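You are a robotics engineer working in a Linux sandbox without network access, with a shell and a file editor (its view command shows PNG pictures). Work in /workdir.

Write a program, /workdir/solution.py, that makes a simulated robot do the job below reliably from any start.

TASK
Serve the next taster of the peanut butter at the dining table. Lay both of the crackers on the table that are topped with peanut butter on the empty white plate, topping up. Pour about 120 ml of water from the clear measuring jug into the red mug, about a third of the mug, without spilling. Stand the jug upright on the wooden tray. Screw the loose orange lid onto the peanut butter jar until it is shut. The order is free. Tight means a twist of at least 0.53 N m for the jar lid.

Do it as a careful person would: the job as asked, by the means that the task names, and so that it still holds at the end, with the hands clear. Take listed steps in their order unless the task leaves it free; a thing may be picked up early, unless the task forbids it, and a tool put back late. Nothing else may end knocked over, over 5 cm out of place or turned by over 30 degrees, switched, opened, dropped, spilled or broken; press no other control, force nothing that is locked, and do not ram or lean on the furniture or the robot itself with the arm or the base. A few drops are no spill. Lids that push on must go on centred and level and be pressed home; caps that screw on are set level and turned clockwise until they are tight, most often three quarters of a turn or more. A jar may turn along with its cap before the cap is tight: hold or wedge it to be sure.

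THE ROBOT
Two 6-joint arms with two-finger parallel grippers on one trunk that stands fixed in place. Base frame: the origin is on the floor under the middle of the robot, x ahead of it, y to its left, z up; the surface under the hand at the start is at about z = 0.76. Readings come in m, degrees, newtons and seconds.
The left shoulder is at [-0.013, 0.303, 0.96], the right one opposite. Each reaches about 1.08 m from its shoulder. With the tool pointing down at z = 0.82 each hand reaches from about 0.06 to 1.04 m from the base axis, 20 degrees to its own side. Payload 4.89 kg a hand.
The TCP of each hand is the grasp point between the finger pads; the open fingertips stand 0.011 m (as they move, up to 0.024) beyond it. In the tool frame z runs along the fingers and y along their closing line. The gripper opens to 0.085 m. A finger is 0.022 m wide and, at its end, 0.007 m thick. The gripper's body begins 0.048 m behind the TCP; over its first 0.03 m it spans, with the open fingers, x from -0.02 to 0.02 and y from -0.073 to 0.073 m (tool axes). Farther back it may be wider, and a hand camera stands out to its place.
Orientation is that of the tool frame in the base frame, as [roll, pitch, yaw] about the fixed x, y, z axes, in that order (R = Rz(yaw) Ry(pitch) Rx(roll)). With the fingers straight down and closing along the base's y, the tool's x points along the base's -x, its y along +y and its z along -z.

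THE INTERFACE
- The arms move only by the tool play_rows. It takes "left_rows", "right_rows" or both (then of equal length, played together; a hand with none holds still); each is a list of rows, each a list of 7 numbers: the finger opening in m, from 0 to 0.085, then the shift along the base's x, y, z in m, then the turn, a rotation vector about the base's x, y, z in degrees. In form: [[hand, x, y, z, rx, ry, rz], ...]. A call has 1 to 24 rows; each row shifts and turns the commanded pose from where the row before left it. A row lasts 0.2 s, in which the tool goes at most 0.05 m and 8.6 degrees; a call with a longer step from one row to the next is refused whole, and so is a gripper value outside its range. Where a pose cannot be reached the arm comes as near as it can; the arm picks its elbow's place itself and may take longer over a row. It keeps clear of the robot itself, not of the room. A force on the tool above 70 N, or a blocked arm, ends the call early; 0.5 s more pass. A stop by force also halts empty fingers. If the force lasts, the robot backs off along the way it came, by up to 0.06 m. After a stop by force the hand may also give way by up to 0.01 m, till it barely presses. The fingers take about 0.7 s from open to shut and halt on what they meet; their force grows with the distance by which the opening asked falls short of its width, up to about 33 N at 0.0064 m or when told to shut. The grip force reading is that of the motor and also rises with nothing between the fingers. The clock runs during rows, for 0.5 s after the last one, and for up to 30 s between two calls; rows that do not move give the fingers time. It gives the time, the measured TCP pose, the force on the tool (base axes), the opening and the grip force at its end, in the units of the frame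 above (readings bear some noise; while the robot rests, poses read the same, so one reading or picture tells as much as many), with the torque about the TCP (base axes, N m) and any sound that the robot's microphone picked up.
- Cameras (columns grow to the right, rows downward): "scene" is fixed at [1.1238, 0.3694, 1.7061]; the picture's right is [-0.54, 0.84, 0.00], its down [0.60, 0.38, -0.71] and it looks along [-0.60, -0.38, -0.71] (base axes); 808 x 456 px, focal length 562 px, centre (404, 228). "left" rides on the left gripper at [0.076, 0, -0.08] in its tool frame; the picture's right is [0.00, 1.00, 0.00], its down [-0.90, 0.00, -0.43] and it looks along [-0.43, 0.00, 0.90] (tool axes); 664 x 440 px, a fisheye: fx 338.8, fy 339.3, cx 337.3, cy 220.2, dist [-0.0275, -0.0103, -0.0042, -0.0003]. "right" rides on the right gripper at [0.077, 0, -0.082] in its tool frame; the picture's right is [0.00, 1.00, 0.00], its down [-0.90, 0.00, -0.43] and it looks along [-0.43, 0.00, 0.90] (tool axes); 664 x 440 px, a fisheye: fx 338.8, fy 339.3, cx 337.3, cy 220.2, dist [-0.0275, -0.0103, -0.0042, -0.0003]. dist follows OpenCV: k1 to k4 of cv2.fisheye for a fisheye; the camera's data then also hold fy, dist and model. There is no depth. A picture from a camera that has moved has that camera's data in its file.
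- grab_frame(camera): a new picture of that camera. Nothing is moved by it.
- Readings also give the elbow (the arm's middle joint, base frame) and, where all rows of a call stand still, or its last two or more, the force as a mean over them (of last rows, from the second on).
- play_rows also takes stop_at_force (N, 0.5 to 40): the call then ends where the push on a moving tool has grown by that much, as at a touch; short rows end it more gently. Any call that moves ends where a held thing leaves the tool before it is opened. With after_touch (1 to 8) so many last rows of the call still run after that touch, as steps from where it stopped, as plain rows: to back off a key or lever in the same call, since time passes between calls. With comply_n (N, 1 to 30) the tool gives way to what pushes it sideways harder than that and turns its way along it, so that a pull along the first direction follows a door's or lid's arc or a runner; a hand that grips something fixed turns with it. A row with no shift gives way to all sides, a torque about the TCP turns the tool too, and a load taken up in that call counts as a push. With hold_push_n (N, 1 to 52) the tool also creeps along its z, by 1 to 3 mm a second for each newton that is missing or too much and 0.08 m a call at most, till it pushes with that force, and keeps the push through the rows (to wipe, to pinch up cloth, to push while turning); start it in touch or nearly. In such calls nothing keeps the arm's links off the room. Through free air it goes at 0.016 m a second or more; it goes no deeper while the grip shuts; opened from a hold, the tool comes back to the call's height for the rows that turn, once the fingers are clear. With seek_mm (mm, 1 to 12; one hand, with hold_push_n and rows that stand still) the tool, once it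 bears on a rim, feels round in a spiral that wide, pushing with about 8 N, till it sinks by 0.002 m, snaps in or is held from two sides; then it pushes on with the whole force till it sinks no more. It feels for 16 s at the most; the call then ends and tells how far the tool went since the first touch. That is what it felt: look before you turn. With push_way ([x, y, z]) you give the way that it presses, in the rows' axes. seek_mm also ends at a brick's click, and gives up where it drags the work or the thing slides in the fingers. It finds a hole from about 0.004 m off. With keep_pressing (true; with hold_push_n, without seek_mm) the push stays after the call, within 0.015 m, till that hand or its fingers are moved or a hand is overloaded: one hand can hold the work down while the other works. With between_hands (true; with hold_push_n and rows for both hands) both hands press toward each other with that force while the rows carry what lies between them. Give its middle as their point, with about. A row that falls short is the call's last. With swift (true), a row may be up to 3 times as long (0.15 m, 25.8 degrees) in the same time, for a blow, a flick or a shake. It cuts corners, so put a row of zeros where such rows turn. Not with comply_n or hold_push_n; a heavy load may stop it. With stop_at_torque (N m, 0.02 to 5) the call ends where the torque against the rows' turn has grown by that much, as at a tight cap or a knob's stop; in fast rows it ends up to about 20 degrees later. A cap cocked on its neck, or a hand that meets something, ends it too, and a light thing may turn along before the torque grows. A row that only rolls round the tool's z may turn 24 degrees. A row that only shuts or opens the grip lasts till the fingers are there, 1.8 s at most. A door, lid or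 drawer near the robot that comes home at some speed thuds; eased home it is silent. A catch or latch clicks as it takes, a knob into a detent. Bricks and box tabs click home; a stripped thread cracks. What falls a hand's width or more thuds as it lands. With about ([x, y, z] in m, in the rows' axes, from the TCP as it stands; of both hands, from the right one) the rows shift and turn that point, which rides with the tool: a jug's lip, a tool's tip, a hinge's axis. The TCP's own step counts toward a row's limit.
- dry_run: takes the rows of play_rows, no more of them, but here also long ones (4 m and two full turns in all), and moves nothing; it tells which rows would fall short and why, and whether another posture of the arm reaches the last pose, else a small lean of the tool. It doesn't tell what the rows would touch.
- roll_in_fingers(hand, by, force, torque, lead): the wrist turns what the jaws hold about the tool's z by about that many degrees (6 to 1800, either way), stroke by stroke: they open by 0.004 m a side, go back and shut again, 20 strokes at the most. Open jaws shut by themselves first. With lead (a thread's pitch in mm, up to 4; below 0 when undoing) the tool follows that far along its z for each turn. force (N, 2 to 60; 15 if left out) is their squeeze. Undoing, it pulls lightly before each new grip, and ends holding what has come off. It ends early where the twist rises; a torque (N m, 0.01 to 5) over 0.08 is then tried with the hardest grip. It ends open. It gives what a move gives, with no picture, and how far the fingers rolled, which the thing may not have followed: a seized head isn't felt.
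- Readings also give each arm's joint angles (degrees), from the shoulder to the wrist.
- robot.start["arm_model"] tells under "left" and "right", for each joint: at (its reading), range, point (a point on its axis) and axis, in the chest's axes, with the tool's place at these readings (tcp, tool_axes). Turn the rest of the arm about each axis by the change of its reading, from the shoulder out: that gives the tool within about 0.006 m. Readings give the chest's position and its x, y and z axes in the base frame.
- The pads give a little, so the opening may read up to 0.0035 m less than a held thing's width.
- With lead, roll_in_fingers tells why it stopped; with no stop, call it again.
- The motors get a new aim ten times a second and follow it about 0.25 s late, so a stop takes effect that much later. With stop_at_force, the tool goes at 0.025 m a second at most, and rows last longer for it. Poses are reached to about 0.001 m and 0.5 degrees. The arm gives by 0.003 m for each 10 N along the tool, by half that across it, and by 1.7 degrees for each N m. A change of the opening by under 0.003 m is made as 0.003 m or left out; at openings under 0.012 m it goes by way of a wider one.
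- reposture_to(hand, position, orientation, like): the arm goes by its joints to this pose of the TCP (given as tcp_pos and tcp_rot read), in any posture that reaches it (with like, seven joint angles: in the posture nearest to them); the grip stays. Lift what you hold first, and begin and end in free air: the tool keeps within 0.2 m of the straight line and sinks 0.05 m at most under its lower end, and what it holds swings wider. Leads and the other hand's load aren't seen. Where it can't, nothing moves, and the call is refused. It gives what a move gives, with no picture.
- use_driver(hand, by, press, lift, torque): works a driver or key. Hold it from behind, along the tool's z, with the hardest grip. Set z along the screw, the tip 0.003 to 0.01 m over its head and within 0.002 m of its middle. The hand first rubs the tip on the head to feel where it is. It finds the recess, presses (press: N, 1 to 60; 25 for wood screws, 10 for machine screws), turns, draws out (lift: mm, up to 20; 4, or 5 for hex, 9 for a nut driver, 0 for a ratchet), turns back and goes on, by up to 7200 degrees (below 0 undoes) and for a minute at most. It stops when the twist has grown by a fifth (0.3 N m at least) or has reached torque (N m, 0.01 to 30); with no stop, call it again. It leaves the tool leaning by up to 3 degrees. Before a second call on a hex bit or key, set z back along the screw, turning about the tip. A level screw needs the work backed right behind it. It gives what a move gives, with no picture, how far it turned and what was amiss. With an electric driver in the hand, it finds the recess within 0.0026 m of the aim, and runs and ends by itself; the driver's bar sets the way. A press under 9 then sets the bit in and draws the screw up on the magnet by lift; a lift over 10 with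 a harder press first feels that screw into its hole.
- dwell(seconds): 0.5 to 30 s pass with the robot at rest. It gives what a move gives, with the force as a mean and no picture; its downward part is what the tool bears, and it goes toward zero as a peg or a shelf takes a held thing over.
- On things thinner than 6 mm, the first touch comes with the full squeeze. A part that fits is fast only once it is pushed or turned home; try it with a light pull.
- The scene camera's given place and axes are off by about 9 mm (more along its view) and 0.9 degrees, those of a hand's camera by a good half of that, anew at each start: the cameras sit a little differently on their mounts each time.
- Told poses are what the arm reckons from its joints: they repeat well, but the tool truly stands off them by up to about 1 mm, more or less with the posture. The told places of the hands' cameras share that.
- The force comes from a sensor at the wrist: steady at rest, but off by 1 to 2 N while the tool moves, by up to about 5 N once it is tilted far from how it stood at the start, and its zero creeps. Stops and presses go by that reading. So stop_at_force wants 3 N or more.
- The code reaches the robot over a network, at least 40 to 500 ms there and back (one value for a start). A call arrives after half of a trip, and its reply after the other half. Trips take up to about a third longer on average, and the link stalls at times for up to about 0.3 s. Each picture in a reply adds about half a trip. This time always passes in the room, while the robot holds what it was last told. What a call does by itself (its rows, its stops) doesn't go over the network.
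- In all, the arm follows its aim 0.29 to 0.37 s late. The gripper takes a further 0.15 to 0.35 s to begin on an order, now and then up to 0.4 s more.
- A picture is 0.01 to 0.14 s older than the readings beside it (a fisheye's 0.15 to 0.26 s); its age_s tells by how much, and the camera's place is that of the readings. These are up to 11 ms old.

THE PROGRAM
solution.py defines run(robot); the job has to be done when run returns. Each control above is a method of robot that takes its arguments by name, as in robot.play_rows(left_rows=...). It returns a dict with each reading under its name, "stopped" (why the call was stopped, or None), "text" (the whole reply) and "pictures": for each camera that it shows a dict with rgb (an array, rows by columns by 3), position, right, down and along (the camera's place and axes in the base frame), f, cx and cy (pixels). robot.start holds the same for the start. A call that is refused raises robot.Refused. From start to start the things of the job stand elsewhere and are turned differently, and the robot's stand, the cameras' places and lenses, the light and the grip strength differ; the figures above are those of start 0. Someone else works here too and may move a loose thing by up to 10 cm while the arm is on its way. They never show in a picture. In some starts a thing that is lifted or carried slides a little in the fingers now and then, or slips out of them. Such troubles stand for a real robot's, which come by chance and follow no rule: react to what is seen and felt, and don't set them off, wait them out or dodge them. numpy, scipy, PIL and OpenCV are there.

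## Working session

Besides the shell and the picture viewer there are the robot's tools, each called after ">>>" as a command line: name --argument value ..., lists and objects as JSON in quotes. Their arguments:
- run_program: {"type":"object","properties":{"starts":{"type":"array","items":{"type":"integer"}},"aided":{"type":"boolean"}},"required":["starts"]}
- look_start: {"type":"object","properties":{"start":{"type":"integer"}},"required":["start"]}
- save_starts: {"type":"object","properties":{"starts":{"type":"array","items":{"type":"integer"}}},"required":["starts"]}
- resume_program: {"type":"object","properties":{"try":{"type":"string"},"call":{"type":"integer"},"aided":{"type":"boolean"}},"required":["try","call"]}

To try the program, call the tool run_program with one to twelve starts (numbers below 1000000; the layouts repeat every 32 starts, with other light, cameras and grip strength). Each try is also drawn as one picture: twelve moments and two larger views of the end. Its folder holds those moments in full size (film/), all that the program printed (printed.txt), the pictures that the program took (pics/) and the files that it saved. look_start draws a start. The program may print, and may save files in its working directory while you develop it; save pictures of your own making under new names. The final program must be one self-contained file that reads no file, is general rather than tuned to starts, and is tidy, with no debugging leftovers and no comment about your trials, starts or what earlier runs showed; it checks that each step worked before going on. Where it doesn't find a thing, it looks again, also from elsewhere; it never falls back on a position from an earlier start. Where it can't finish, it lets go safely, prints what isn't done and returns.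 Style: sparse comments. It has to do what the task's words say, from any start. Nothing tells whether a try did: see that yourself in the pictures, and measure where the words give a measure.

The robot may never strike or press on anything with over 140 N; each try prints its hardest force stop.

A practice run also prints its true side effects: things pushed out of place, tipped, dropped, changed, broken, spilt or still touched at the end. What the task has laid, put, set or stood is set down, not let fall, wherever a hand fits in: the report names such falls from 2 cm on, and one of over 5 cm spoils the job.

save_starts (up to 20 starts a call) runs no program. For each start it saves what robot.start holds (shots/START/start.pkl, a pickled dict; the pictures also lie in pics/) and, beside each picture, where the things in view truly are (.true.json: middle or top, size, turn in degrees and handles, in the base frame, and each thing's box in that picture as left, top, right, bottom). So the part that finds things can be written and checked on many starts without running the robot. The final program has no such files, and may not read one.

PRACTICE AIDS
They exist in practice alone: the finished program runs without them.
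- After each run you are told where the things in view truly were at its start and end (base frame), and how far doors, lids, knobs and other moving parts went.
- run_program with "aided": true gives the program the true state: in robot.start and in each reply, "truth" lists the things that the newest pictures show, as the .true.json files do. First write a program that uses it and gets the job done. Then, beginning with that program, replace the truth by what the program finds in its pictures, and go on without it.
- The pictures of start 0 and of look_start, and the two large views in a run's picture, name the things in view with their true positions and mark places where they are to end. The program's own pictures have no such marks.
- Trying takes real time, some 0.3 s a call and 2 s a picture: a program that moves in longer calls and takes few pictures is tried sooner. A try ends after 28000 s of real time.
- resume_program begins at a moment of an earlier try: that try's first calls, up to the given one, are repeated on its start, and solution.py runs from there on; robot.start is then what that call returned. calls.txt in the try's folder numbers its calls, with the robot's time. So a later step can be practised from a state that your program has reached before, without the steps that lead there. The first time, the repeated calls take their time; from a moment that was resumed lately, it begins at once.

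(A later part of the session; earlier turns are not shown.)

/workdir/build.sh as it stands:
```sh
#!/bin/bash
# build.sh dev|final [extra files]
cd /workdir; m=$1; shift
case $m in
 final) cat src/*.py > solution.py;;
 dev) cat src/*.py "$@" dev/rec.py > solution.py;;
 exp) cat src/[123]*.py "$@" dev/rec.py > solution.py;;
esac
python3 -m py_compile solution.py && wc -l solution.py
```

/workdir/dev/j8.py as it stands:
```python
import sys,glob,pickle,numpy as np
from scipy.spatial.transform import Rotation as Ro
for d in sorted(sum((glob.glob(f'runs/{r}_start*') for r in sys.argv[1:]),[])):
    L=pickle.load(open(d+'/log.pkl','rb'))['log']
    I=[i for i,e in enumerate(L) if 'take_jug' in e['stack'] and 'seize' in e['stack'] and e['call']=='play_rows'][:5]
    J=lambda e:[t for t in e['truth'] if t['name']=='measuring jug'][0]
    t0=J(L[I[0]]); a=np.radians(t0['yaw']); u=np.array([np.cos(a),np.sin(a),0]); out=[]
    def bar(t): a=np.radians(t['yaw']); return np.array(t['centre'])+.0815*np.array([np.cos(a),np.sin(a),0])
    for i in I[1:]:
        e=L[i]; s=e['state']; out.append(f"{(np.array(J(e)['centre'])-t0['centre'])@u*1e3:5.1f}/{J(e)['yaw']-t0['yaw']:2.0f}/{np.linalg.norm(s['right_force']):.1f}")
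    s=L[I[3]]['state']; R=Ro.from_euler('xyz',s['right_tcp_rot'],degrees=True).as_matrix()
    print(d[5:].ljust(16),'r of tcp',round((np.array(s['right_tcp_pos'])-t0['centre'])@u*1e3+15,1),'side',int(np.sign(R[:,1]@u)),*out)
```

```bash
cd /workdir && cat src/40_table.py
```

```text
# ---------------------------------------------------------------- handling

# Lookouts and resting places of the hands: x, y, height over the table, yaw of the camera.
SURVEY = {
    "right": [(0.76, -0.36, 0.42, 180), (0.55, -0.42, 0.42, 180), (0.6, -0.35, 0.28, 270), (0.36, -0.22, 0.4, 180),
              (0.68, -0.1, 0.34, 150), (0.6, -0.22, 0.2, 70)],
    "left": [(0.38, 0.4, 0.42, 180), (0.56, 0.3, 0.36, 90), (0.56, 0.05, 0.2, 20), (0.36, 0.05, 0.4, 180),
             (0.4, -0.12, 0.3, 265), (0.62, -0.02, 0.32, 190)],
}
REST = {"right": (0.62, -0.42, 0.44, 180), "left": (0.42, 0.42, 0.46, 180)}
CLOTH = {"right": (0.3, 0.92, -0.58, 0.15), "left": (0.22, 0.85, -0.4, 0.35)}
WANTED = {Cruet: 1, Jug: 1, Mug: 1, Tray: 1, Jar: 1, Lid: 1, Plate: 1, Cracker: 2}
BARE = (0.3, 0.56, -0.43, 0.2)      # only things of the job stand here
STAND = [(-4.83, 0.0, 5.0, TABLE + 0.04), (0.0, 0.0, 0.08, 2.0)]     # the robot's platform and mast


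def lookout(entry):
    return overhead(entry[:2], *entry[2:])


def highest(ratings):
    return max((rating for rating in ratings if rating is not None), default=None)


def best(options, rate, what):
    """The option that rates highest; a rating of None rules it out."""
    rated = [(rating, option) for option in options if (rating := rate(option)) is not None]
    if not rated:
        raise OutOfReach(f"there is no way to {what}")
    return max(rated, key=lambda pair: pair[0])[1]


class Table:
    """What is known about the table, and the ways to look at, take and set down its things."""

    def __init__(self, robot):
        readings = dict(robot.start)
        self.left, self.right = Hand(robot, "left", readings), Hand(robot, "right", readings)
        self.things = []

    def other(self, hand):
        return self.left if hand is self.right else self.right

    def posts(self, skip):
        return STAND + [post for thing in self.things if thing not in skip for post in thing.posts]

    def room(self, thing, place):
        """The gap that a thing would leave round itself at a place."""
        return clearance([(*at_height(place, 0), thing.radius)], self.posts([thing]))

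    # Moving

    def gap(self, hand, angles, opening=None, load=(), skip=()):
        """How near the hand comes to anything at these joint angles, and the wrist to what lies flat on the table."""
        posts = self.posts([*skip, self.left.load, self.right.load])
        balls = np.vstack([hand.chain.balls(q, opening or hand.opening, load) for q in angles])
        wrist = (balls[:, 2] - balls[:, 3])[balls[:, 3] >= WRIST].min() - TABLE - 0.015
        return min(clearance(balls, posts), separation(balls, self.other(hand).balls), wrist)

    def comfort(self, hand, way, near, **about):
        """Rates the close poses `near`, reached by `way`, by room and ease; None rules them out."""
        lead = hand.plan([*way, near[0]])
        angles = lead and hand.chain.trace(near, lead[-1])
        if not angles or (gap := self.gap(hand, angles, **about)) < -0.004:
            return None
        margin = min(hand.chain.margin(q) for q in angles)
        return 1000 * min(gap, 0.03) + 0.4 * min(margin, 25) - 0.02 * np.abs(angles[0] - hand.joints).max()

    def way(self, hand, goal):
        """The gap left on the way up, across and down to a pose, and that way. A load stays as low as is safe."""
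        start, other = hand.pose, self.other(hand).balls
        lowest, room = (hand.grasp.position[2] + hand.load.lift, hand.load.slack) if hand.load else (0.12, 0.01)
        outward = heading(azimuth_of((start.position + goal.position) / 2 - hand.chain.points[0]))
        choice = -1.0, []
        for bow, height in product((0, 0.12), np.arange(lowest, 0.45, 0.01)):
            up, over = (pose.raised(max(height - pose.height, 0)) for pose in (start, goal))
            bend = [Pose((up.position + over.position) / 2 + bow * outward, up.rotation)] if bow else []
            rise = hand.plan([up])
            across = rise and hand.plan([*bend, over], rise[-1])
            descent = across and hand.plan([goal], across[-1])
            if descent:
                ends = np.vstack([hand.chain.balls(q, hand.opening, hand.burden) for q in rise[1:] + descent])
                gap = min(self.gap(hand, across, load=hand.burden), separation(ends, other))
                if gap > choice[0] + 0.001:
                    rises, sinks = int(up.height > start.height + 0.003), int(over.height > goal.height + 0.003)
                    choice = gap, [up] * rises + bend + [over] * sinks
                if gap > room:
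                    break
        return choice

    def go(self, hand, goal, still=1):
        """Goes to a pose over whatever is in the way."""
        pace = hand.load.pace if hand.load else 1.0
        if apart(hand.pose.position, goal.position) > 0.02 or Line(hand.pose, goal).steps(1, 10) > 1:
            gap, way = self.way(hand, goal)
            if gap < -0.004:
                raise OutOfReach(f"the {hand.side} arm has no clear way to {np.round(goal.position, 2)}")
            for pose in way:
                hand.move(pose, pace, still=0)
        hand.move(goal, pace, still)

    def resting(self, hand):
        return Line(hand.pose, lookout(REST[hand.side])).steps(0.03, 10) < 1

    def rest(self, hand):
        if not self.resting(hand):
            self.go(hand, lookout(REST[hand.side]), still=0)

    def employ(self, hand):
        """Gets the other arm out of this one's way."""
        self.rest(self.other(hand))
        return hand

    # Looking

    def looks(self, hand, poses):
        """Views from those of the poses that the hand can get to."""
        views = []
        for pose in poses:
            with suppress(OutOfReach):
                self.go(hand, pose, still=0)
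                views.append(hand.look())
        return views

    def survey(self, hand, shift):
        self.employ(hand)
        views = self.looks(hand, map(lookout, np.add(SURVEY[hand.side], [shift, shift, 0, 500 * shift])))
        hand.mount = calibrate(views, CLOTH[hand.side])
        return views

    def known(self, kind):
        return [thing for thing in self.things if isinstance(thing, kind)]

    def explore(self):
        """Finds everything; what is missed is sought again from other lookouts."""
        for shift, doubt in ((0, 1), (0.04, 1), (-0.04, 0.8), (0.02, 0.6)):
            views = self.survey(self.right, shift) + self.survey(self.left, shift)
            for kind, count in WANTED.items():
                if not self.known(kind) and len(found := kind.find(views, kind.zone, count, doubt=doubt)) == count:
                    self.things += found
            missing = [kind.name for kind in WANTED if not self.known(kind)]
            if not missing:
                return None
        return "not found: " + ", ".join(missing)

    def update(self, thing, views, reach=0.13):
        """Finds a thing again near where it was; returns how far off that was, or None."""
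        twins = [twin.position for twin in self.things if twin is not thing and twin.name == thing.name]

        def belief(seen):
            return seen.rating - 1.5 * min(apart(seen.position, thing.position), 0.1)

        found = thing.find(views, around(thing.position, reach), 2, twins) + thing.again(views)
        seen = max(found, key=belief, default=None)
        if seen is None or (len(views) == 1 and belief(seen) < thing.sure):
            return None
        off = apart(seen.position, thing.position)
        vars(thing).update(vars(seen), yaw=seen.yaw if thing.period else thing.yaw)
        return off

    def search(self, hand, thing):
        """Looks for a thing from high up, ever farther from where it was."""
        views, yaw = [], hand.yaw
        homeward = unit(at_height(hand.chain.points[0], 0) - thing.position)
        for turned, aside, reach in ((0, 0.06, 0.15), (70, 0.16, 0.2), (-70, 0.06, 0.25), (180, 0.12, 0.35),
                                     (120, 0.06, 0.6)):
            height = max(0.28 + 0.5 * thing.top, 0.75 * reach)
            views += self.looks(hand, [overhead(thing.position + aside * homeward, height, yaw + turned)])
            if views and self.update(thing, views, reach) is not None:
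                return
        raise Trouble(f"the {thing.name} is no longer to be seen")

    def confirm(self, hand, thing):
        """Whether a thing is about where it was believed to be; if not, it is found anew."""
        off = self.update(thing, [hand.look()])
        if off is None:
            self.search(hand, thing)
        return off is not None and off < 0.012

    def settle(self, hand, thing, viewpoint):
        """Goes to viewpoint() until the thing is seen where it was expected, from there or from elsewhere."""
        for _ in range(4):
            expected = thing.position
            self.go(hand, viewpoint(), still=0)
            self.confirm(hand, thing)
            if apart(thing.position, expected) < 0.012:
                return
        raise Trouble(f"the {thing.name} could not be pinned down")

    def gauge(self, hand, vessel):
        """Looks into a vessel from four sides; returns the millilitres in it, or None."""
        for _ in range(3):
            self.settle(hand, vessel, lambda: overhead(vessel.position, 0.225, 190))
            views = self.looks(hand, [overhead(vessel.position, 0.225, yaw) for yaw in (280, 190, 100, 10)])
            if vessel.outline.match(views[-1:], *vessel.pose) > vessel.sure:
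                return vessel.fit(views).water(views)
        raise Trouble(f"the {vessel.name} could not be measured")

    def check_hold(self, hand, *others, leeway=0.0):
        """Corrects the grasp if the load slid by more than the leeway; the other hand's fresh view may help."""
        thing, tool, held = hand.load, hand.pose, hand.grasp.inverse
        views = [view.soft for view in (hand.look(steady=bool(others)), *others)]

        def slid(x):
            R = turn(x[2:].T)
            return Pose(np.stack([x[0], 0 * x[0], x[1]], -1) + R @ held.position, R @ held.rotation)

        def score(x):
            position, rotation = slid(x)
            match = thing.held.match(views, tool.position + position @ tool.rotation.T, tool.rotation @ rotation)
            return match - 0.02 * np.linalg.norm(x.T / thing.play, axis=-1)

        seen = slid(summit(score, np.outer(thing.play, [-1, 1])))
        moved = thing.hull @ (seen.rotation - held.rotation).T + seen.position - held.position
        if np.linalg.norm(moved, axis=1).max() > leeway:
            hand.grasp = seen.inverse

    # Taking and setting down

    def choose_grasp(self, hand, thing, then=None):
        """The roomiest grasp; then(grasp, hover) rates what is to be done with it."""
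        skip = [thing] + ([] if thing.on_cloth else self.known(Plate))

        def rate(grasp):
            tool = thing.pose @ grasp
            hover = tool.backed(thing.hover)
            here = self.comfort(hand, [], [hover, tool.backed(0.04), tool], opening=thing.opening, skip=skip)
            later = 0.0 if here is None or then is None else then(grasp, hover)
            if here is not None and later is not None:
                lean = np.linalg.norm(swing_and_yaw(grasp.rotation)[0])
                return here + later - 0.3 * lean - 60 * abs(tool.rotation[2, 1])

        return best(thing.grasps(), rate, f"take the {thing.name} with the {hand.side} hand")

    def reach_for(self, hand, thing, then=None):
        """Goes to the hover over a thing; returns the grasp."""
        self.employ(hand)
        if not thing.rating:
            self.search(hand, thing)
        if thing.on_cloth:
            self.settle(hand, thing, lambda: (thing.pose @ self.choose_grasp(hand, thing, then)).backed(thing.hover))
        grasp = self.choose_grasp(hand, thing, then)
        self.go(hand, (thing.pose @ grasp).backed(thing.hover), still=0)
        return grasp

    def take(self, hand, thing, then=None):
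        self.seize(hand, thing, self.reach_for(hand, thing, then))

    def seize(self, hand, thing, grasp):
        """From the hover: goes in, shuts the fingers and lifts."""
        pose, tool = thing.pose, thing.pose @ grasp
        hand.grip(thing.opening)
        unladen = hand.read("force")[2]
        thing.enter(hand, tool)
        thing.rating = 0.0
        width = hand.grip(thing.nip or thing.squeeze)
        if abs(width - thing.span) > 0.004 or width < hand.opening + 0.001:
            raise Trouble(f"the {thing.name} is not squarely between the fingers")
        hand.load, hand.grasp = thing, thing.hanging(grasp)
        hand.move((pose @ hand.grasp).raised(hand.pose.height - tool.height + thing.lift), pace=0.2)
        if thing.nip:
            hand.grip(thing.squeeze)
        if thing.weight:
            hand.wait()
            if unladen - hand.read("force")[2] < 0.4 * thing.weight or abs(hand.width - thing.span) > 0.003:
                hand.feel(thing.lift, 4)
                hand.release()
                raise Trouble(f"the {thing.name} slid in the fingers")

    def set_down(self, hand, pose, rim=0.0):
        """Lowers the load until it stands at about this pose, lets go and draws back."""
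        thing, tool = hand.load, pose @ hand.grasp
        drop = max(thing.slack, rim) + 0.01
        self.go(hand, tool.raised(drop))
        if not hand.feel(drop + 0.025, thing.touch):
            raise Trouble(f"nothing was felt under the {thing.name}")
        early = hand.pose.height - tool.height
        if early > max(thing.slack, 0.01):
            hand.grasp = hand.grasp.raised(thing.slack / 2)
            hand.move(hand.pose.raised(0.03), pace=0.2)
            raise Trouble(f"the {thing.name} met something too soon")
        thing.leave(hand, tool)

    def bypass(self, thing, goal):
        """The bends and end of a short way on which a thing passes over as little as can be."""
        (plate,), (cruet,) = self.known(Plate), self.known(Cruet)
        grid = Grid((0.32, 0.9, cruet.position[1] + 0.16, plate.position[1]), 0.04)
        stops = np.vstack([thing.position, goal, grid.points(0).reshape(-1, 3)])[:, :2]
        x, y = np.linspace(stops[:, None], stops, 20).T
        risk = 0.0
        for *place, radius, top in self.posts([thing]):
            risk = np.maximum(risk, (top - TABLE) * ramp(apart((x, y), place) - radius - thing.radius, 0.02, 0.005))
        cost = np.linalg.norm(stops[:, None] - stops, axis=-1) * (1 + 500 * risk.mean(-1)) + 0.04
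        after, way = dijkstra(cost, indices=1, return_predecessors=True)[1], [0]
        while way[-1] != 1:
            way.append(after[way[-1]])
        return stops[way[1:]]

    def haul(self, hand, pose):
        """Takes a heavy load to a pose round the other things, and lets go if it slides down on the way."""
        thing = hand.load
        for place in self.bypass(thing, pose.position):
            goal = (Pose(at_height(place, 0), pose.rotation) @ hand.grasp).raised(thing.lift)
            angles = hand.plan([goal])
            if not angles or self.gap(hand, angles, load=thing.balls(hand.grasp.raised(thing.slack))) < 0.002:
                with suppress(OutOfReach):
                    self.go(hand, goal)
                continue
            for _ in range(8):
                if not hand.move(goal, thing.pace, stop_at_force=0.65 * thing.weight):
                    break
                if hand.feel(0.008, thing.touch):
                    thing.leave(hand, hand.pose)
                    raise Trouble(f"the {thing.name} slid down in the fingers")
        self.set_down(hand, pose)

    def free_place(self, thing, near, rate):
        """A bare spot for a thing, about as near as can be."""
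        def rating(place):
            room = self.room(thing, place)
            if room > 0.02 and (extra := rate(place)) is not None:
                return 1000 * min(room, 0.075) - 60 * apart(place, near) + extra

        places = sorted(Grid(BARE, 0.04).points(0).reshape(-1, 3), key=lambda place: apart(place, near))
        return best(places[:60], rating, f"set the {thing.name} down")

    def put_aside(self, hand, near):
        thing, hand.grasp = hand.load, hand.load.landing(hand.grasp)
        yaws = thing.yaw + np.arange(0, 360, 30)

        def rate(place, yaw):
            tool = standing(place, yaw) @ hand.grasp
            rating = self.comfort(hand, [], [tool.raised(0.05), tool, tool.backed(thing.hover)])
            return rating and rating - 0.1 * abs(wrap(yaw - thing.yaw))

        place = self.free_place(thing, near, lambda place: 0 if any(rate(place, yaw) for yaw in yaws) else None)
        self.set_down(hand, standing(place, best(yaws, lambda yaw: rate(place, yaw), f"set the {thing.name} down")))

    def bring_to(self, hand, thing):
        """The other hand passes on what this one cannot take where it is."""
        try:
            self.choose_grasp(self.employ(hand), thing)
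        except OutOfReach:
            self.take(self.other(hand), thing)
            self.put_aside(self.other(hand), (0.42, -0.1))

    def withdraw(self, hand):
        """Brings an empty hand away from whatever it is round."""
        narrow = hand.width < 0.04
        if hand.opening < 0.06:
            hand.release(0.02 if narrow else min(hand.width + 0.017, OPEN))
        hand.move(hand.pose.backed(0.06 if narrow else 0.03), pace=0.3, still=0)
        hand.move(hand.pose.raised(np.clip(0.2 - hand.pose.height, 0.01, 0.11)), pace=0.5, still=0)

    def recover(self):
        """After a trouble: both hands come free, and what they carry is set down."""
        left, right = self.left, self.right
        loaded = [(hand, hand.load.position) for hand in (right, left) if hand.load]
        if not self.resting(left):
            if not left.load:
                self.withdraw(left)
            self.rest(left)
        if not right.load and not self.resting(right):
            self.withdraw(right)
        position, rotation = right.pose
        if rotation[2, 2] > 0:
            right.move(Pose(position, frame(heading(azimuth_of(rotation[:, 2]) + 20, -30), UP)), pace=0.6, still=0)
        for hand, place in loaded:
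            self.put_aside(self.employ(hand), place)

    def finish(self):
        for hand in (self.right, self.left):
            if hand.load:
                hand.feel(hand.pose.height, hand.load.touch)
                hand.load.leave(hand, hand.pose)
            self.rest(hand)
```

```bash
cd /workdir && sed -n 1,300p src/50_job.py
```

```text
# ---------------------------------------------------------------- the job

SERVING = 120       # millilitres
TIGHT = 0.78        # newton metres
THREAD = 150        # a lid that binds before this turn is cocked


class Water:
    """The right hand pours while the left one's camera watches the level in the mug."""

    def __init__(self, table):
        self.table, self.hand, self.eye = table, table.right, table.left
        (self.jug,), (self.mug,), (self.tray,) = map(table.known, (Jug, Mug, Tray))
        self.served, self.stock = 0.0, None
        self.azimuth = self.grasp = None    # those for which the pouring way is clear
        self.onset = self.enough = None     # the tilts at which the water begins to run and a serving is out

    def do(self):
        if not self.hand.load and apart(self.jug.position, self.tray.position) > 0.1:
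            self.take_jug()
        if self.hand.load:
            for _ in range(3):
                if self.served < SERVING - 12:
                    self.pour()
            self.stand_jug()
        if not self.jug.stands_in([self.hand.look(), self.eye.look(steady=True)], 0.03, Tray.floor):
            return "the jug was not seen upright on the tray"
        if abs(self.served - SERVING) > 20:
            return f"the mug holds about {self.served:.0f} ml"

    # Taking the jug

    def inspector(self):
        near = apart(self.jug.position, self.hand.chain.points[0]) < 0.3
        return self.table.employ(self.eye if near else self.hand)

    def rate_take(self, pose, grasp):
        tool = pose @ grasp
        hover = tool.backed(Jug.hover)
        near = [hover.raised(0.05), hover, tool]
        here = self.table.comfort(self.hand, [], near, opening=Jug.opening, skip=[self.jug])
        if here is None or here < 14:
            return None
        held = Jug.hanging(grasp)
        pouring = highest(self.rate_pour(azimuth, held, [tool]) for azimuth in range(45, 211, 15))
        return pouring and self.can_stand(held, tool) and here + pouring

    def can_stand(self, grasp, tool):
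        return any(self.rate_stance(stance, grasp, [tool]) for stance in self.stances()) or None

    def take_jug(self):
        table, hand, jug = self.table, self.hand, self.jug
        if self.stock is None:
            self.stock = table.gauge(self.inspector(), jug)
        if self.stock is None:
            raise Trouble("the water in the jug was not seen")
        self.onset, self.enough = Jug.tilt_for(self.stock - np.array([self.served, SERVING]))
        for _ in range(3):
            eye = self.inspector()
            table.settle(eye, jug, lambda: overhead(jug.position, 0.225, 150))
            table.employ(hand)
            if any(self.rate_take(jug.pose, grasp) for grasp in jug.grasps()):
                break
            self.shift_jug()
        grasp = best(jug.grasps(), lambda grasp: self.rate_take(jug.pose, grasp), "take the jug by its handle")
        table.go(hand, (jug.pose @ grasp).backed(Jug.hover + 0.02), still=0)
        if not jug.stands_in([hand.look()], 0.012):
            raise Trouble("the jug is no longer where it was")
        table.seize(hand, jug, grasp)

    def plan_shift(self):
        """The hand, pinch and way for the least shift that brings the handle within reach."""
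        table, jug = self.table, self.jug
        start, yaw = jug.position, jug.yaw

        def way(place, by, pinch):
            return lambda s: standing(start + s * (place - start), yaw + s * by) @ pinch

        def rate(option):
            hand, pinch, place, by, taking = option
            poses = [way(place, by, pinch)(s) for s in np.linspace(0, 1, 13)]
            rating = table.comfort(hand, [], poses, opening=0.07, load=jug.balls(pinch), skip=[jug])
            return rating and rating + taking - 0.1 * abs(by)

        places = sorted(Grid(BARE, 0.04).points(0).reshape(-1, 3), key=lambda place: apart(place, start))
        for place in [start] + places[:40]:
            takings = {by: highest(self.rate_take(standing(place, yaw + by), grasp) for grasp in jug.grasps()) or 0
                       for by in range(-90, 91, 30)}
            for hand in (self.hand, self.eye):
                options = [(hand, pinch, place, by, taking) for by, taking in takings.items() if taking > 45
                           for pinch in jug.pinches()]
                if any(map(rate, options)):
                    _, pinch, _, by, _ = best(options, rate, "")
                    return hand, way(place, by, pinch), max(apart(place, start) / 0.012, abs(by) / 3.5, 1), pinch
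        raise OutOfReach("there is no way to turn the jug's handle toward the hand")

    def shift_jug(self):
        """The pinch is a poor hold, so the jug stays just over the table."""
        table, jug = self.table, self.jug
        table.rest(self.hand)
        hand, way, steps, pinch = self.plan_shift()
        table.employ(hand).grip(0.07)
        table.go(hand, way(0).backed(0.08), still=0)
        if not jug.stands_in([hand.look()], 0.008):
            raise Trouble("the jug is no longer where it was")
        hand.approach(way(0))
        if abs(hand.grip(0) - 0.048) > 0.004:
            raise Trouble("the jug is not squarely between the fingers")
        hand.move(way(0).raised(0.014), pace=0.2)
        hand.sweep(lambda s: way(s).raised(0.014), steps)
        hand.feel(0.03, 4.5)
        hand.release(0.07)
        hand.move(hand.pose.backed(0.08), pace=0.4, still=0)
        jug.stand(way(1) @ pinch.inverse)

    # Pouring

    def pouring(self, azimuth, tilt):
        """The jug's pose; as it tips, its lip comes forward and down over the middle of the mug."""
        away = max(1 - tilt / (self.onset - 4), 0)
        R = turn(azimuth * UP) @ turn([0, tilt, 0])
        height = max(0.125, 0.04 + (R @ (Jug.lip - [0.05, 0, 0]))[2]) + 0.02 * away
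        lip = at_height(self.mug.position, height) - (0.005 + 0.08 * away) * heading(azimuth)
        return Pose(lip - R @ Jug.lip, R)

    def pour_way(self, azimuth, grasp):
        return [self.pouring(azimuth, tilt) @ grasp for tilt in np.linspace(0, self.enough + 6, 7)]

    def rate_pour(self, azimuth, grasp, way=()):
        poses = self.pour_way(azimuth, grasp)
        if abs(wrap(azimuth_of(poses[0].rotation[:, 2]) - 130)) > 80:
            return None     # the hand would be behind the mug
        rating = self.table.comfort(self.hand, way, poses, load=self.jug.balls(grasp), skip=[self.mug, self.jug])
        return rating and rating - 0.05 * abs(azimuth - 100)

    def watch_pose(self):
        """From where the left hand sees into the mug past the stream."""
        table, hand, eye = self.table, self.hand, self.eye
        angles = hand.plan(self.pour_way(self.azimuth, self.grasp))
        swept = np.vstack([hand.chain.balls(q, hand.opening, hand.burden) for q in angles])

        def pose(side, spin):
            return overhead(self.mug.position + 0.125 * heading(side) - 0.076 * heading(side + spin), 0.19, side + spin)

        def rate(option):
            look = pose(*option)
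            angles = eye.plan([look])
            if angles and (room := separation(eye.chain.balls(angles[-1], eye.opening), swept)) > 0.01:
                rating = table.comfort(eye, [], [look])
                return rating and (rating + 400 * min(room, 0.06) - 0.1 * abs(option[0] - self.azimuth)
                                   + 150 * min(look.position[0], 0.3) + 1000 * min(table.way(eye, look)[0], 0.01))

        return pose(*best(product(range(15, 211, 15), (-70, 70)), rate, "watch the mug"))

    def pour(self):
        table, hand, eye, mug = self.table, self.hand, self.eye, self.mug
        self.onset, self.grasp = Jug.tilt_for(self.stock - self.served), hand.grasp
        for _ in range(3):
            table.settle(eye, mug, lambda: overhead((max(mug.position[0], 0.36), mug.position[1] + 0.13), 0.37, 120))
            self.azimuth = best(range(45, 211, 15), lambda azimuth: self.rate_pour(azimuth, self.grasp), "pour")
            table.go(hand, self.pouring(self.azimuth, 0) @ self.grasp, still=0)
            table.go(eye, self.watch_pose(), still=0)
            if table.confirm(eye, mug):
                break
        else:
            raise Trouble("the mug does not stay in its place")
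        try:
            self.meter()
        finally:
            if hand.load:
                self.tip(self.onset - 9)
                hand.wait(1)
                self.tip(0)
        self.served = mug.water([eye.look()]) or self.served

    def meter(self):
        """Tips the jug on for as long as the stream would fall short of the serving."""
        hand, eye, mug = self.hand, self.eye, self.mug
        for tilt, leeway in ((10, 0.018), (self.onset - 14, 0.008), (self.onset - 5, 0.008)):
            self.tip(tilt)
            self.check_hold(view := eye.look(), leeway)
        if not mug.stands_in([view], 0.006):
            raise Trouble("the mug is no longer where it was")
        tilt, history, sighted = self.onset, [], False
        self.tip(tilt)
        for _ in range(45):
            seen = mug.water([view := eye.look(steady=True)])
            if seen and seen < self.stock - Jug.keeps(tilt + 4):
                self.served, sighted = max(seen, self.served - 5), True
            history = history[-2:] + [(hand.readings["clock"], self.served)]
            flow = max(self.served - history[0][1], 0) / max(history[-1][0] - history[0][0], 1.0)
            if self.served + 0.5 * flow > SERVING - 1:
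                return
            believed = self.tilt
            self.check_hold(view, 0.01)
            tilt += self.tilt - believed
            short = SERVING - self.served - 4 * flow
            if short > 0 and tilt < self.enough + 4 * sighted:
                tilt += np.clip(short / 110, 0.3, 0.8)
            self.tip(tilt)
        if not sighted:
            self.served = self.stock - Jug.keeps(tilt)

    def check_hold(self, view, leeway):
        hand = self.hand
        self.table.check_hold(hand, view, leeway=leeway)
        if hand.grasp is not self.grasp and self.rate_pour(self.azimuth, hand.grasp) is None:
            raise Trouble("the jug has slid too far in the fingers")
        self.grasp = hand.grasp

    @property
    def tilt(self):
        axis = (self.hand.pose @ self.grasp.inverse).rotation[:, 2]
        return np.degrees(np.arctan2(axis @ heading(self.azimuth), axis[2]))

    def tip(self, tilt):
        """On the way to this tilt, the hand makes up for a slide of the jug."""
        hand, now = self.hand, self.tilt
        off = (self.pouring(self.azimuth, now) @ self.grasp).inverse @ hand.pose
        twist = turn_vector(off.rotation)

        def way(s):
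            rest = Pose((1 - s) * off.position, turn((1 - s) * twist))
            return self.pouring(self.azimuth, now + s * (tilt - now)) @ self.grasp @ rest

        steps = max(abs(tilt - now) / 3, np.linalg.norm(twist) / 1.5, np.linalg.norm(off.position) / 0.003)
        hand.sweep(way, steps + 0.1)

    # Standing it on the tray

    def stances(self):
        tray = self.tray
        return [standing(tray.position + along * heading(tray.yaw) + 0.02 * heading(yaw), yaw, Tray.floor)
                for along in (0, -0.045, 0.045) for yaw in range(0, 360, 15)]

    def rate_stance(self, stance, grasp, way=()):
        tool = stance @ grasp
        rating = self.table.comfort(self.hand, way, [tool.raised(0.1), tool, tool.backed(Jug.hover)], skip=[self.tray])
        return rating and (rating - 150 * apart(stance.position, self.tray.position)
                           - 0.03 * abs(wrap(azimuth_of(stance.rotation[:, 0]) - self.jug.yaw)))

    def choose_stance(self):
        hand = self.hand
        hand.grasp = Jug.landing(hand.grasp)
        return best(self.stances(), lambda stance: self.rate_stance(stance, hand.grasp), "stand the jug on the tray")

    def stand_jug(self):
        table, hand, eye, tray = self.table, self.hand, self.eye, self.tray
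        for _ in range(3):
            table.settle(eye, tray, lambda: overhead((max(tray.position[0], 0.4), tray.position[1] + 0.06), 0.46, 90))
            stance = self.choose_stance()
            table.go(hand, (stance @ hand.grasp).raised(0.09), still=0)
            if tray.stands_in([view := eye.look()], 0.02):
                break
        else:
            raise Trouble("the tray does not stay in its place")
        table.check_hold(hand, view, leeway=0.008)
        table.set_down(hand, self.choose_stance(), rim=Tray.top)


class Crackers:
    """The right hand carries them low, yet so that the fingers miss the sticky topping of one that slips out."""

    def __init__(self, table):
        self.table, self.hand = table, table.right
        self.crackers, (self.plate,) = table.known(Cracker), table.known(Plate)

    def do(self):
        table, hand, plate = self.table, self.hand, self.plate
        table.employ(hand)
        for _ in range(5):
            table.settle(hand, plate, lambda: overhead(plate.position - [0.03, 0.05, 0], 0.2, 180))
            views = [hand.look(steady=True)]
            for cracker in self.crackers:
                if not cracker.rating or (self.laid(cracker) and table.update(cracker, views, 0.02) is None):
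                    self.examine(cracker)
            waiting = [cracker for cracker in self.crackers if not self.laid(cracker)]
            if not waiting:
                return None
            self.lay(min(waiting, key=lambda cracker: apart(cracker.position, plate.position)))
        raise Trouble("a cracker does not stay on the plate")

    def twin(self, cracker):
        return self.crackers[cracker is self.crackers[0]]

    def laid(self, cracker):
        """Whether it lies flat on the plate and leaves room for the other."""
        mine, other = (apart(one.position, self.plate.position) for one in (cracker, self.twin(cracker)))
        return mine < 0.06 and cracker.tilt < 12 and cracker.pose.height < 0.013 and (mine > 0.018 or other < 0.06)

    def examine(self, cracker):
        """Looks for a cracker that may lie anyhow, and from four sides at all that is like it."""
        table, hand = self.table, self.hand
        place, cracker.rating = cracker.position, 0.0
        for height, yaw, reach in ((0.2, 180, 0.1), (0.3, 250, 0.15), (0.36, 110, 0.25)):
            views = table.looks(hand, [overhead(place, height, yaw)])
            for seen in Cracker.find(views, around(place, reach), 2, [self.twin(cracker).position], 0.4):
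                seen.study(table.looks(hand, [overhead(seen.position, 0.15, yaw) for yaw in (280, 190, 100, 10)]))
```

```bash
cd /workdir && sed -n 301,580p src/50_job.py
```

```text
                if seen.rating > max(cracker.rating, 0.27):
                    vars(cracker).update(vars(seen))
                if cracker.rating > 0.4:
                    return
        if not cracker.rating:
            raise Trouble("a cracker is no longer to be seen")

    def choose_place(self, cracker, grasp):
        """Side by side, the first one farther from the second, with the fingers across the line between them."""
        middle, twin = self.plate.position, self.twin(cracker)
        across = azimuth_of(middle - twin.position)
        if self.laid(twin):
            distance, sides = max(0.07 - apart(middle, twin.position), 0.02), [across]
        else:
            distance, sides = 0.035, across + np.arange(-60, 61, 20)
        held = azimuth_of(grasp.rotation[:, 0])
        options = [standing(middle + distance * heading(side), side + flip - held, Plate.floor)
                   for side in sides for flip in (0, 180)]

        def rate(pose):
            tool = pose @ grasp
            rating = self.table.comfort(self.hand, [], [tool.raised(0.05), tool, tool.backed(cracker.hover)],
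                                        skip=[self.plate, twin])
            return rating and rating + 300 * (pose.position - middle) @ heading(across)

        return best(options, rate, "reach the plate")

    def lay(self, cracker):
        table, hand, plate = self.table, self.hand, self.plate
        table.take(hand, cracker)
        tool = self.choose_place(cracker, hand.grasp) @ hand.grasp
        table.go(hand, tool.raised(cracker.lift - Plate.floor), still=0)
        table.update(plate, [hand.look()])
        table.set_down(hand, self.choose_place(cracker, hand.grasp))
        table.update(cracker, [hand.look()], 0.012)


class Closing:
    """The jar is brought to where one hand can hold it while the other screws the lid on."""

    def __init__(self, table):
        self.table, self.left, self.right = table, table.left, table.right
        (self.jar,), (self.lid,) = table.known(Jar), table.known(Lid)
        self.home, self.bench, self.turned, self.tight = None, None, 0.0, False

    def holding(self, place, azimuth=110):
        """The holder's poses: above the jar, behind it, and round it."""
        hold = Pose(at_height(place, 0.036) - 0.005 * heading(azimuth), frame(heading(azimuth, -18), UP))
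        return hold.backed(0.05).raised(0.1), hold.backed(0.035), hold

    def bring_jar(self):
        table, hand, jar = self.table, self.right, self.jar
        if self.bench is not None:
            return
        grasp = table.reach_for(hand, jar)
        self.home = self.home or jar.pose
        table.seize(hand, jar, grasp)

        def rate(place):
            if hand.plan([standing(place, jar.yaw) @ hand.grasp]):
                return table.comfort(hand, [], self.holding(place), skip=[self.lid])

        bench = table.free_place(jar, (0.42, -0.15), rate)
        table.haul(hand, standing(bench, jar.yaw))
        self.bench = bench

    def do(self):
        if self.tight:
            return
        self.bring_jar()
        if isinstance(self.jar, ShutJar):
            self.hold_jar()
        else:
            self.fetch_lid()
            self.hold_jar()
            self.seat_lid()
        self.screw()
        self.let_go()

    def fetch_lid(self):
        """Gets the lid into the left hand, top up."""
        table, lid = self.table, self.lid
        if not lid.rating:
            table.search(table.employ(self.left if lid.position[1] > 0 else self.right), lid)
        for _ in range(2):
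            hand = self.left if lid.top_up else self.right
            try:
                table.bring_to(hand, lid)
                grasp = table.reach_for(hand, lid)
            except OutOfReach:
                self.bench = None       # the jar may stand in the way
                raise
            if lid.top_up == (hand is self.left):
                break
        table.seize(hand, lid, grasp)
        hand.grasp = Pose(grasp.position, downward(0))
        if hand is self.right:
            self.hand_over()

    def hand_over(self):
        """The right hand holds the lid out top first and the left takes it from that side."""
        table, left, right, lid = self.table, self.left, self.right, self.lid

        def offering(place):
            return [Pose(at_height(place, 0.24), frame(heading(*way), UP)) for way in ((135, -30), (115, 20))]

        def rate(place):
            halfway, offer = offering(place)
            rating = table.comfort(right, [halfway], [offer, offer.backed(0.06)])
            return rating and rating - 60 * apart(place, (0.45, -0.15))

        halfway, offer = offering(best([(x, y) for x in (0.4, 0.45, 0.5) for y in (-0.15, -0.1, -0.05, 0)], rate,
                                       "hand the lid over"))
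        table.go(right, Pose(halfway.position, right.pose.rotation), still=0)
        right.move(halfway, still=0)
        right.move(offer, pace=0.6)
        top = right.pose @ right.grasp.inverse
        inward = top.rotation[:, 2]
        closing = right.pose.rotation[:, 1]
        meet = Pose(top.position - 0.0005 * inward, frame(inward, -closing * np.sign(closing[0])))
        left.grip(OPEN)
        table.go(left, Pose(meet.backed(0.1).raised(0.1).position, frame(-UP, meet.rotation[:, 0])), still=0)
        left.move(meet.backed(0.1), still=0)
        left.move(meet.backed(0.035), pace=0.5, still=0)
        left.approach(meet)
        if abs(left.grip(0) - lid.span) > 0.004:
            left.release()
            left.move(meet.backed(0.1))
            raise Trouble("the left hand missed the lid")
        right.release()
        lid.top_up, left.load, left.grasp = True, lid, Pose(0.0185 * UP, downward(0))
        right.move(right.pose.backed(0.06), pace=0.5, still=0)
        left.move(left.pose.backed(0.06), pace=0.5, still=0)

    def hold_jar(self):
        table, left, right, jar = self.table, self.left, self.right, self.jar
        table.go(left, overhead(jar.position + [0, 0.17, 0], 0.24, 155), still=0)
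        right.grip(OPEN)
        above, behind, hold = self.holding(jar.position)
        right.move(above)
        if table.update(jar, [right.look()], 0.03) is None:
            self.bench = None
            raise Trouble("the jar is not where it was stood")
        above, behind, hold = self.holding(jar.position)
        right.move(behind, pace=0.5, still=0)
        right.approach(hold)
        if abs(right.grip(0) - jar.span) > 0.004:
            raise Trouble("the jar is not squarely between the fingers")

    def seat_lid(self):
        table, left, jar = self.table, self.left, self.jar
        table.go(left, overhead(jar.position - 0.06 * heading(150), 0.2, 150))
        if table.update(jar, [left.look()], 0.015) is None:
            raise Trouble("the jar's neck was not seen")
        table.check_hold(left)
        seated = standing(jar.position, 150 - azimuth_of(left.grasp.rotation[:, 0]), 0.084) @ left.grasp
        left.move(seated.raised(0.03), pace=0.5, still=0)
        left.move(seated.raised(0.02), pace=0.2)
        if not left.feel(0.03, 4):
            raise Trouble("the lid did not meet the jar")
        if left.pose.height > seated.height + 0.005:
            left.feel(0.015, 5)
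        if left.pose.height > seated.height + 0.005:
            left.play([[0] * 7] * 3, hold_push_n=8, seek_mm=6)
        if not -0.009 < left.pose.height - seated.height < 0.005:
            left.move(seated.raised(0.03), pace=0.3)
            raise Trouble("the lid does not sit on the neck")
        centre = (left.pose @ left.grasp.inverse).position
        left.release()
        shut = ShutJar(at_height(centre, 0))
        shut.yaw = jar.yaw
        table.things = [thing for thing in table.things if thing not in (jar, self.lid)] + [shut]
        self.jar = shut

    def grip_lid(self, yaw):
        for _ in range(2):      # the arm gives way when it lets go, so the first move may miss
            self.left.move(overhead(self.jar.position, 0.1, yaw))
        if abs(self.left.grip(0) - Lid.span) > 0.004:
            raise Trouble("the lid is not squarely between the fingers")

    def stroke(self):
        """Turns the lid on, by small steps once it resists; returns whether it will go no farther."""
        left, before, twists = self.left, self.turned, [0.0] * 30
        self.grip_lid(150)
        left.wait()
        free, start = left.read("moment")[2], left.yaw
        resists = left.play([[0, 0, 0, 0, 0, 0, -3]] * 24, hold_push_n=6, stop_at_torque=0.25)
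        while True:
            self.turned = before + wrap(start - left.yaw)
            if not resists or self.turned - before > 90:
                return False
            left.wait()
            twists.append(left.read("moment")[2] - free)
            pads_slip = np.mean(twists[-30:]) > 0.62
            if pads_slip or np.mean(twists[-3:]) > (TIGHT if self.turned > THREAD else 0.45):
                return True
            left.play([[0, 0, 0, 0, 0, 0, -np.clip(3 * (TIGHT - twists[-1]), 0.8, 2.5)]])

    def turn_back(self):
        for _ in range(int(self.turned / 72 + 1.5)):
            self.grip_lid(80)
            self.left.play([[0, 0, 0, 0, 0, 0, 3]] * 24)
            self.left.release()
        self.turned = 0.0

    def screw(self):
        left = self.left
        if apart(left.pose.position, self.jar.position) > 0.02:
            left.grip(OPEN)
            self.table.go(left, overhead(self.jar.position, 0.14, 150))
            left.approach(overhead(self.jar.position, 0.1, 150))
        for _ in range(12):
            binds = self.stroke()
            self.tight = binds and self.turned > THREAD
            left.release()
            if self.tight:
                return
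            if binds:
                self.turn_back()
        raise Trouble("the lid does not come tight")

    def let_go(self):
        left, right = self.left, self.right
        left.move(left.pose.raised(0.1), pace=0.5, still=0)
        self.table.rest(left)
        right.release()
        right.move(right.pose.backed(0.035), pace=0.3, still=0)
        right.move(right.pose.backed(0.015).raised(0.14), pace=0.6, still=0)

    def return_jar(self):
        table, hand, jar = self.table, self.right, self.jar
        if self.home is None or apart(jar.position, self.home.position) < 0.015:
            return

        def then(grasp, hover):
            tool = self.home @ grasp
            return table.comfort(hand, [hover], [tool.raised(0.04), tool, tool.backed(jar.hover)], skip=[jar])

        table.take(hand, jar, then)
        table.haul(hand, self.home)
        table.confirm(hand, jar)


def attempt(table, what, step, refused, tries=12):
    """Runs a step until it works; the step returns what is left amiss, if anything."""
    for _ in range(tries):
        try:
            amiss = step()
            break
        except (Trouble, refused) as trouble:
            amiss = trouble
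            print("Trouble:", trouble)
        try:
            table.recover()
        except (Trouble, refused) as trouble:
            print("Trouble:", trouble)
    if amiss:
        print(f"Not done: {what} ({amiss})")
    return not amiss


def run(robot):
    table = Table(robot)
    if attempt(table, "the whole job", table.explore, robot.Refused, tries=3):
        water, closing, crackers = Water(table), Closing(table), Crackers(table)
        for what, step in (("pouring the water and standing the jug on the tray", water.do),
                           ("screwing the lid on", closing.do),
                           ("laying the crackers on the plate", crackers.do),
                           ("putting the jar back", closing.return_jar)):
            attempt(table, what, step, robot.Refused)
    attempt(table, "drawing the hands back", table.finish, robot.Refused, tries=2)
```

```bash
cd /workdir && timeout 200 python3 dev/s1.py 036 2>&1 | tail -20; timeout 200 python3 dev/j8.py 036 2>&1 | tail; ./build.sh final; md5sum solution.py; grep -n "truth\|open(\|pickle\|np.save\|imwrite" solution.py
```

```text
036_start12024 291 ['g', 'seize'] h 30 gone 30 way-yaw -41 off [1. 0.] dyaw 0 tilt 0 | later [0. 0. 0.] 0 dollop r 20 16
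036_start12024 346 ['g', 'seize'] h 30 gone 30 way-yaw -77 off [-1. -1.] dyaw -1 tilt 0 | later [0. 0. 0.] 0 dollop r 21 15
036_start22 298 ['g', 'seize'] h 30 gone 30 way-yaw -62 off [2. 0.] dyaw 0 tilt 0 | later [0. 0. 0.] 0 dollop r 20 15
036_start22 331 ['lay', 'go'] h 30 gone 175 way-yaw -10 off [-26. -89.] dyaw -2 tilt 0 | later [0. 0. 0.] 0 dollop r 21 15
036_start22 364 ['lay', 'go'] h 29 gone 181 way-yaw -11 off [-18. -58.] dyaw -1 tilt 0 | later [0. 0. 0.] 0 dollop r 21 15
036_start3022 292 ['lay', 'go'] h 30 gone 194 way-yaw -26 off [-14. -55.] dyaw -4 tilt 0 | later [0. 0. 0.] 0 dollop r 20 15
036_start3022 321 ['g', 'seize'] h 31 gone 30 way-yaw -71 off [0. 1.] dyaw -1 tilt 0 | later [0. 0. 0.] 0 dollop r 21 15
036_start12024   r of tcp 96.6 side -1  -0.7/ 0/2.6  -0.7/ 0/1.0  -2.2/-2/4.4  -0.2/ 0/3.7
036_start22      r of tcp 98.5 side 1   0.0/ 0/3.6   0.0/ 0/3.6  -0.3/ 1/5.3   2.2/ 0/2.8
036_start3022    r of tcp 99.8 side -1   0.0/ 0/3.4   0.0/ 0/2.6  -0.0/-1/4.9   2.9/ 0/2.8
036_start8019    r of tcp 101.1 side -1   0.0/ 0/3.7   0.0/ 0/4.1   1.0/-2/1.5   3.9/ 0/4.5
1969 solution.py
668c2bb5f6c20308c7c8f9365ff77b13  solution.py
```

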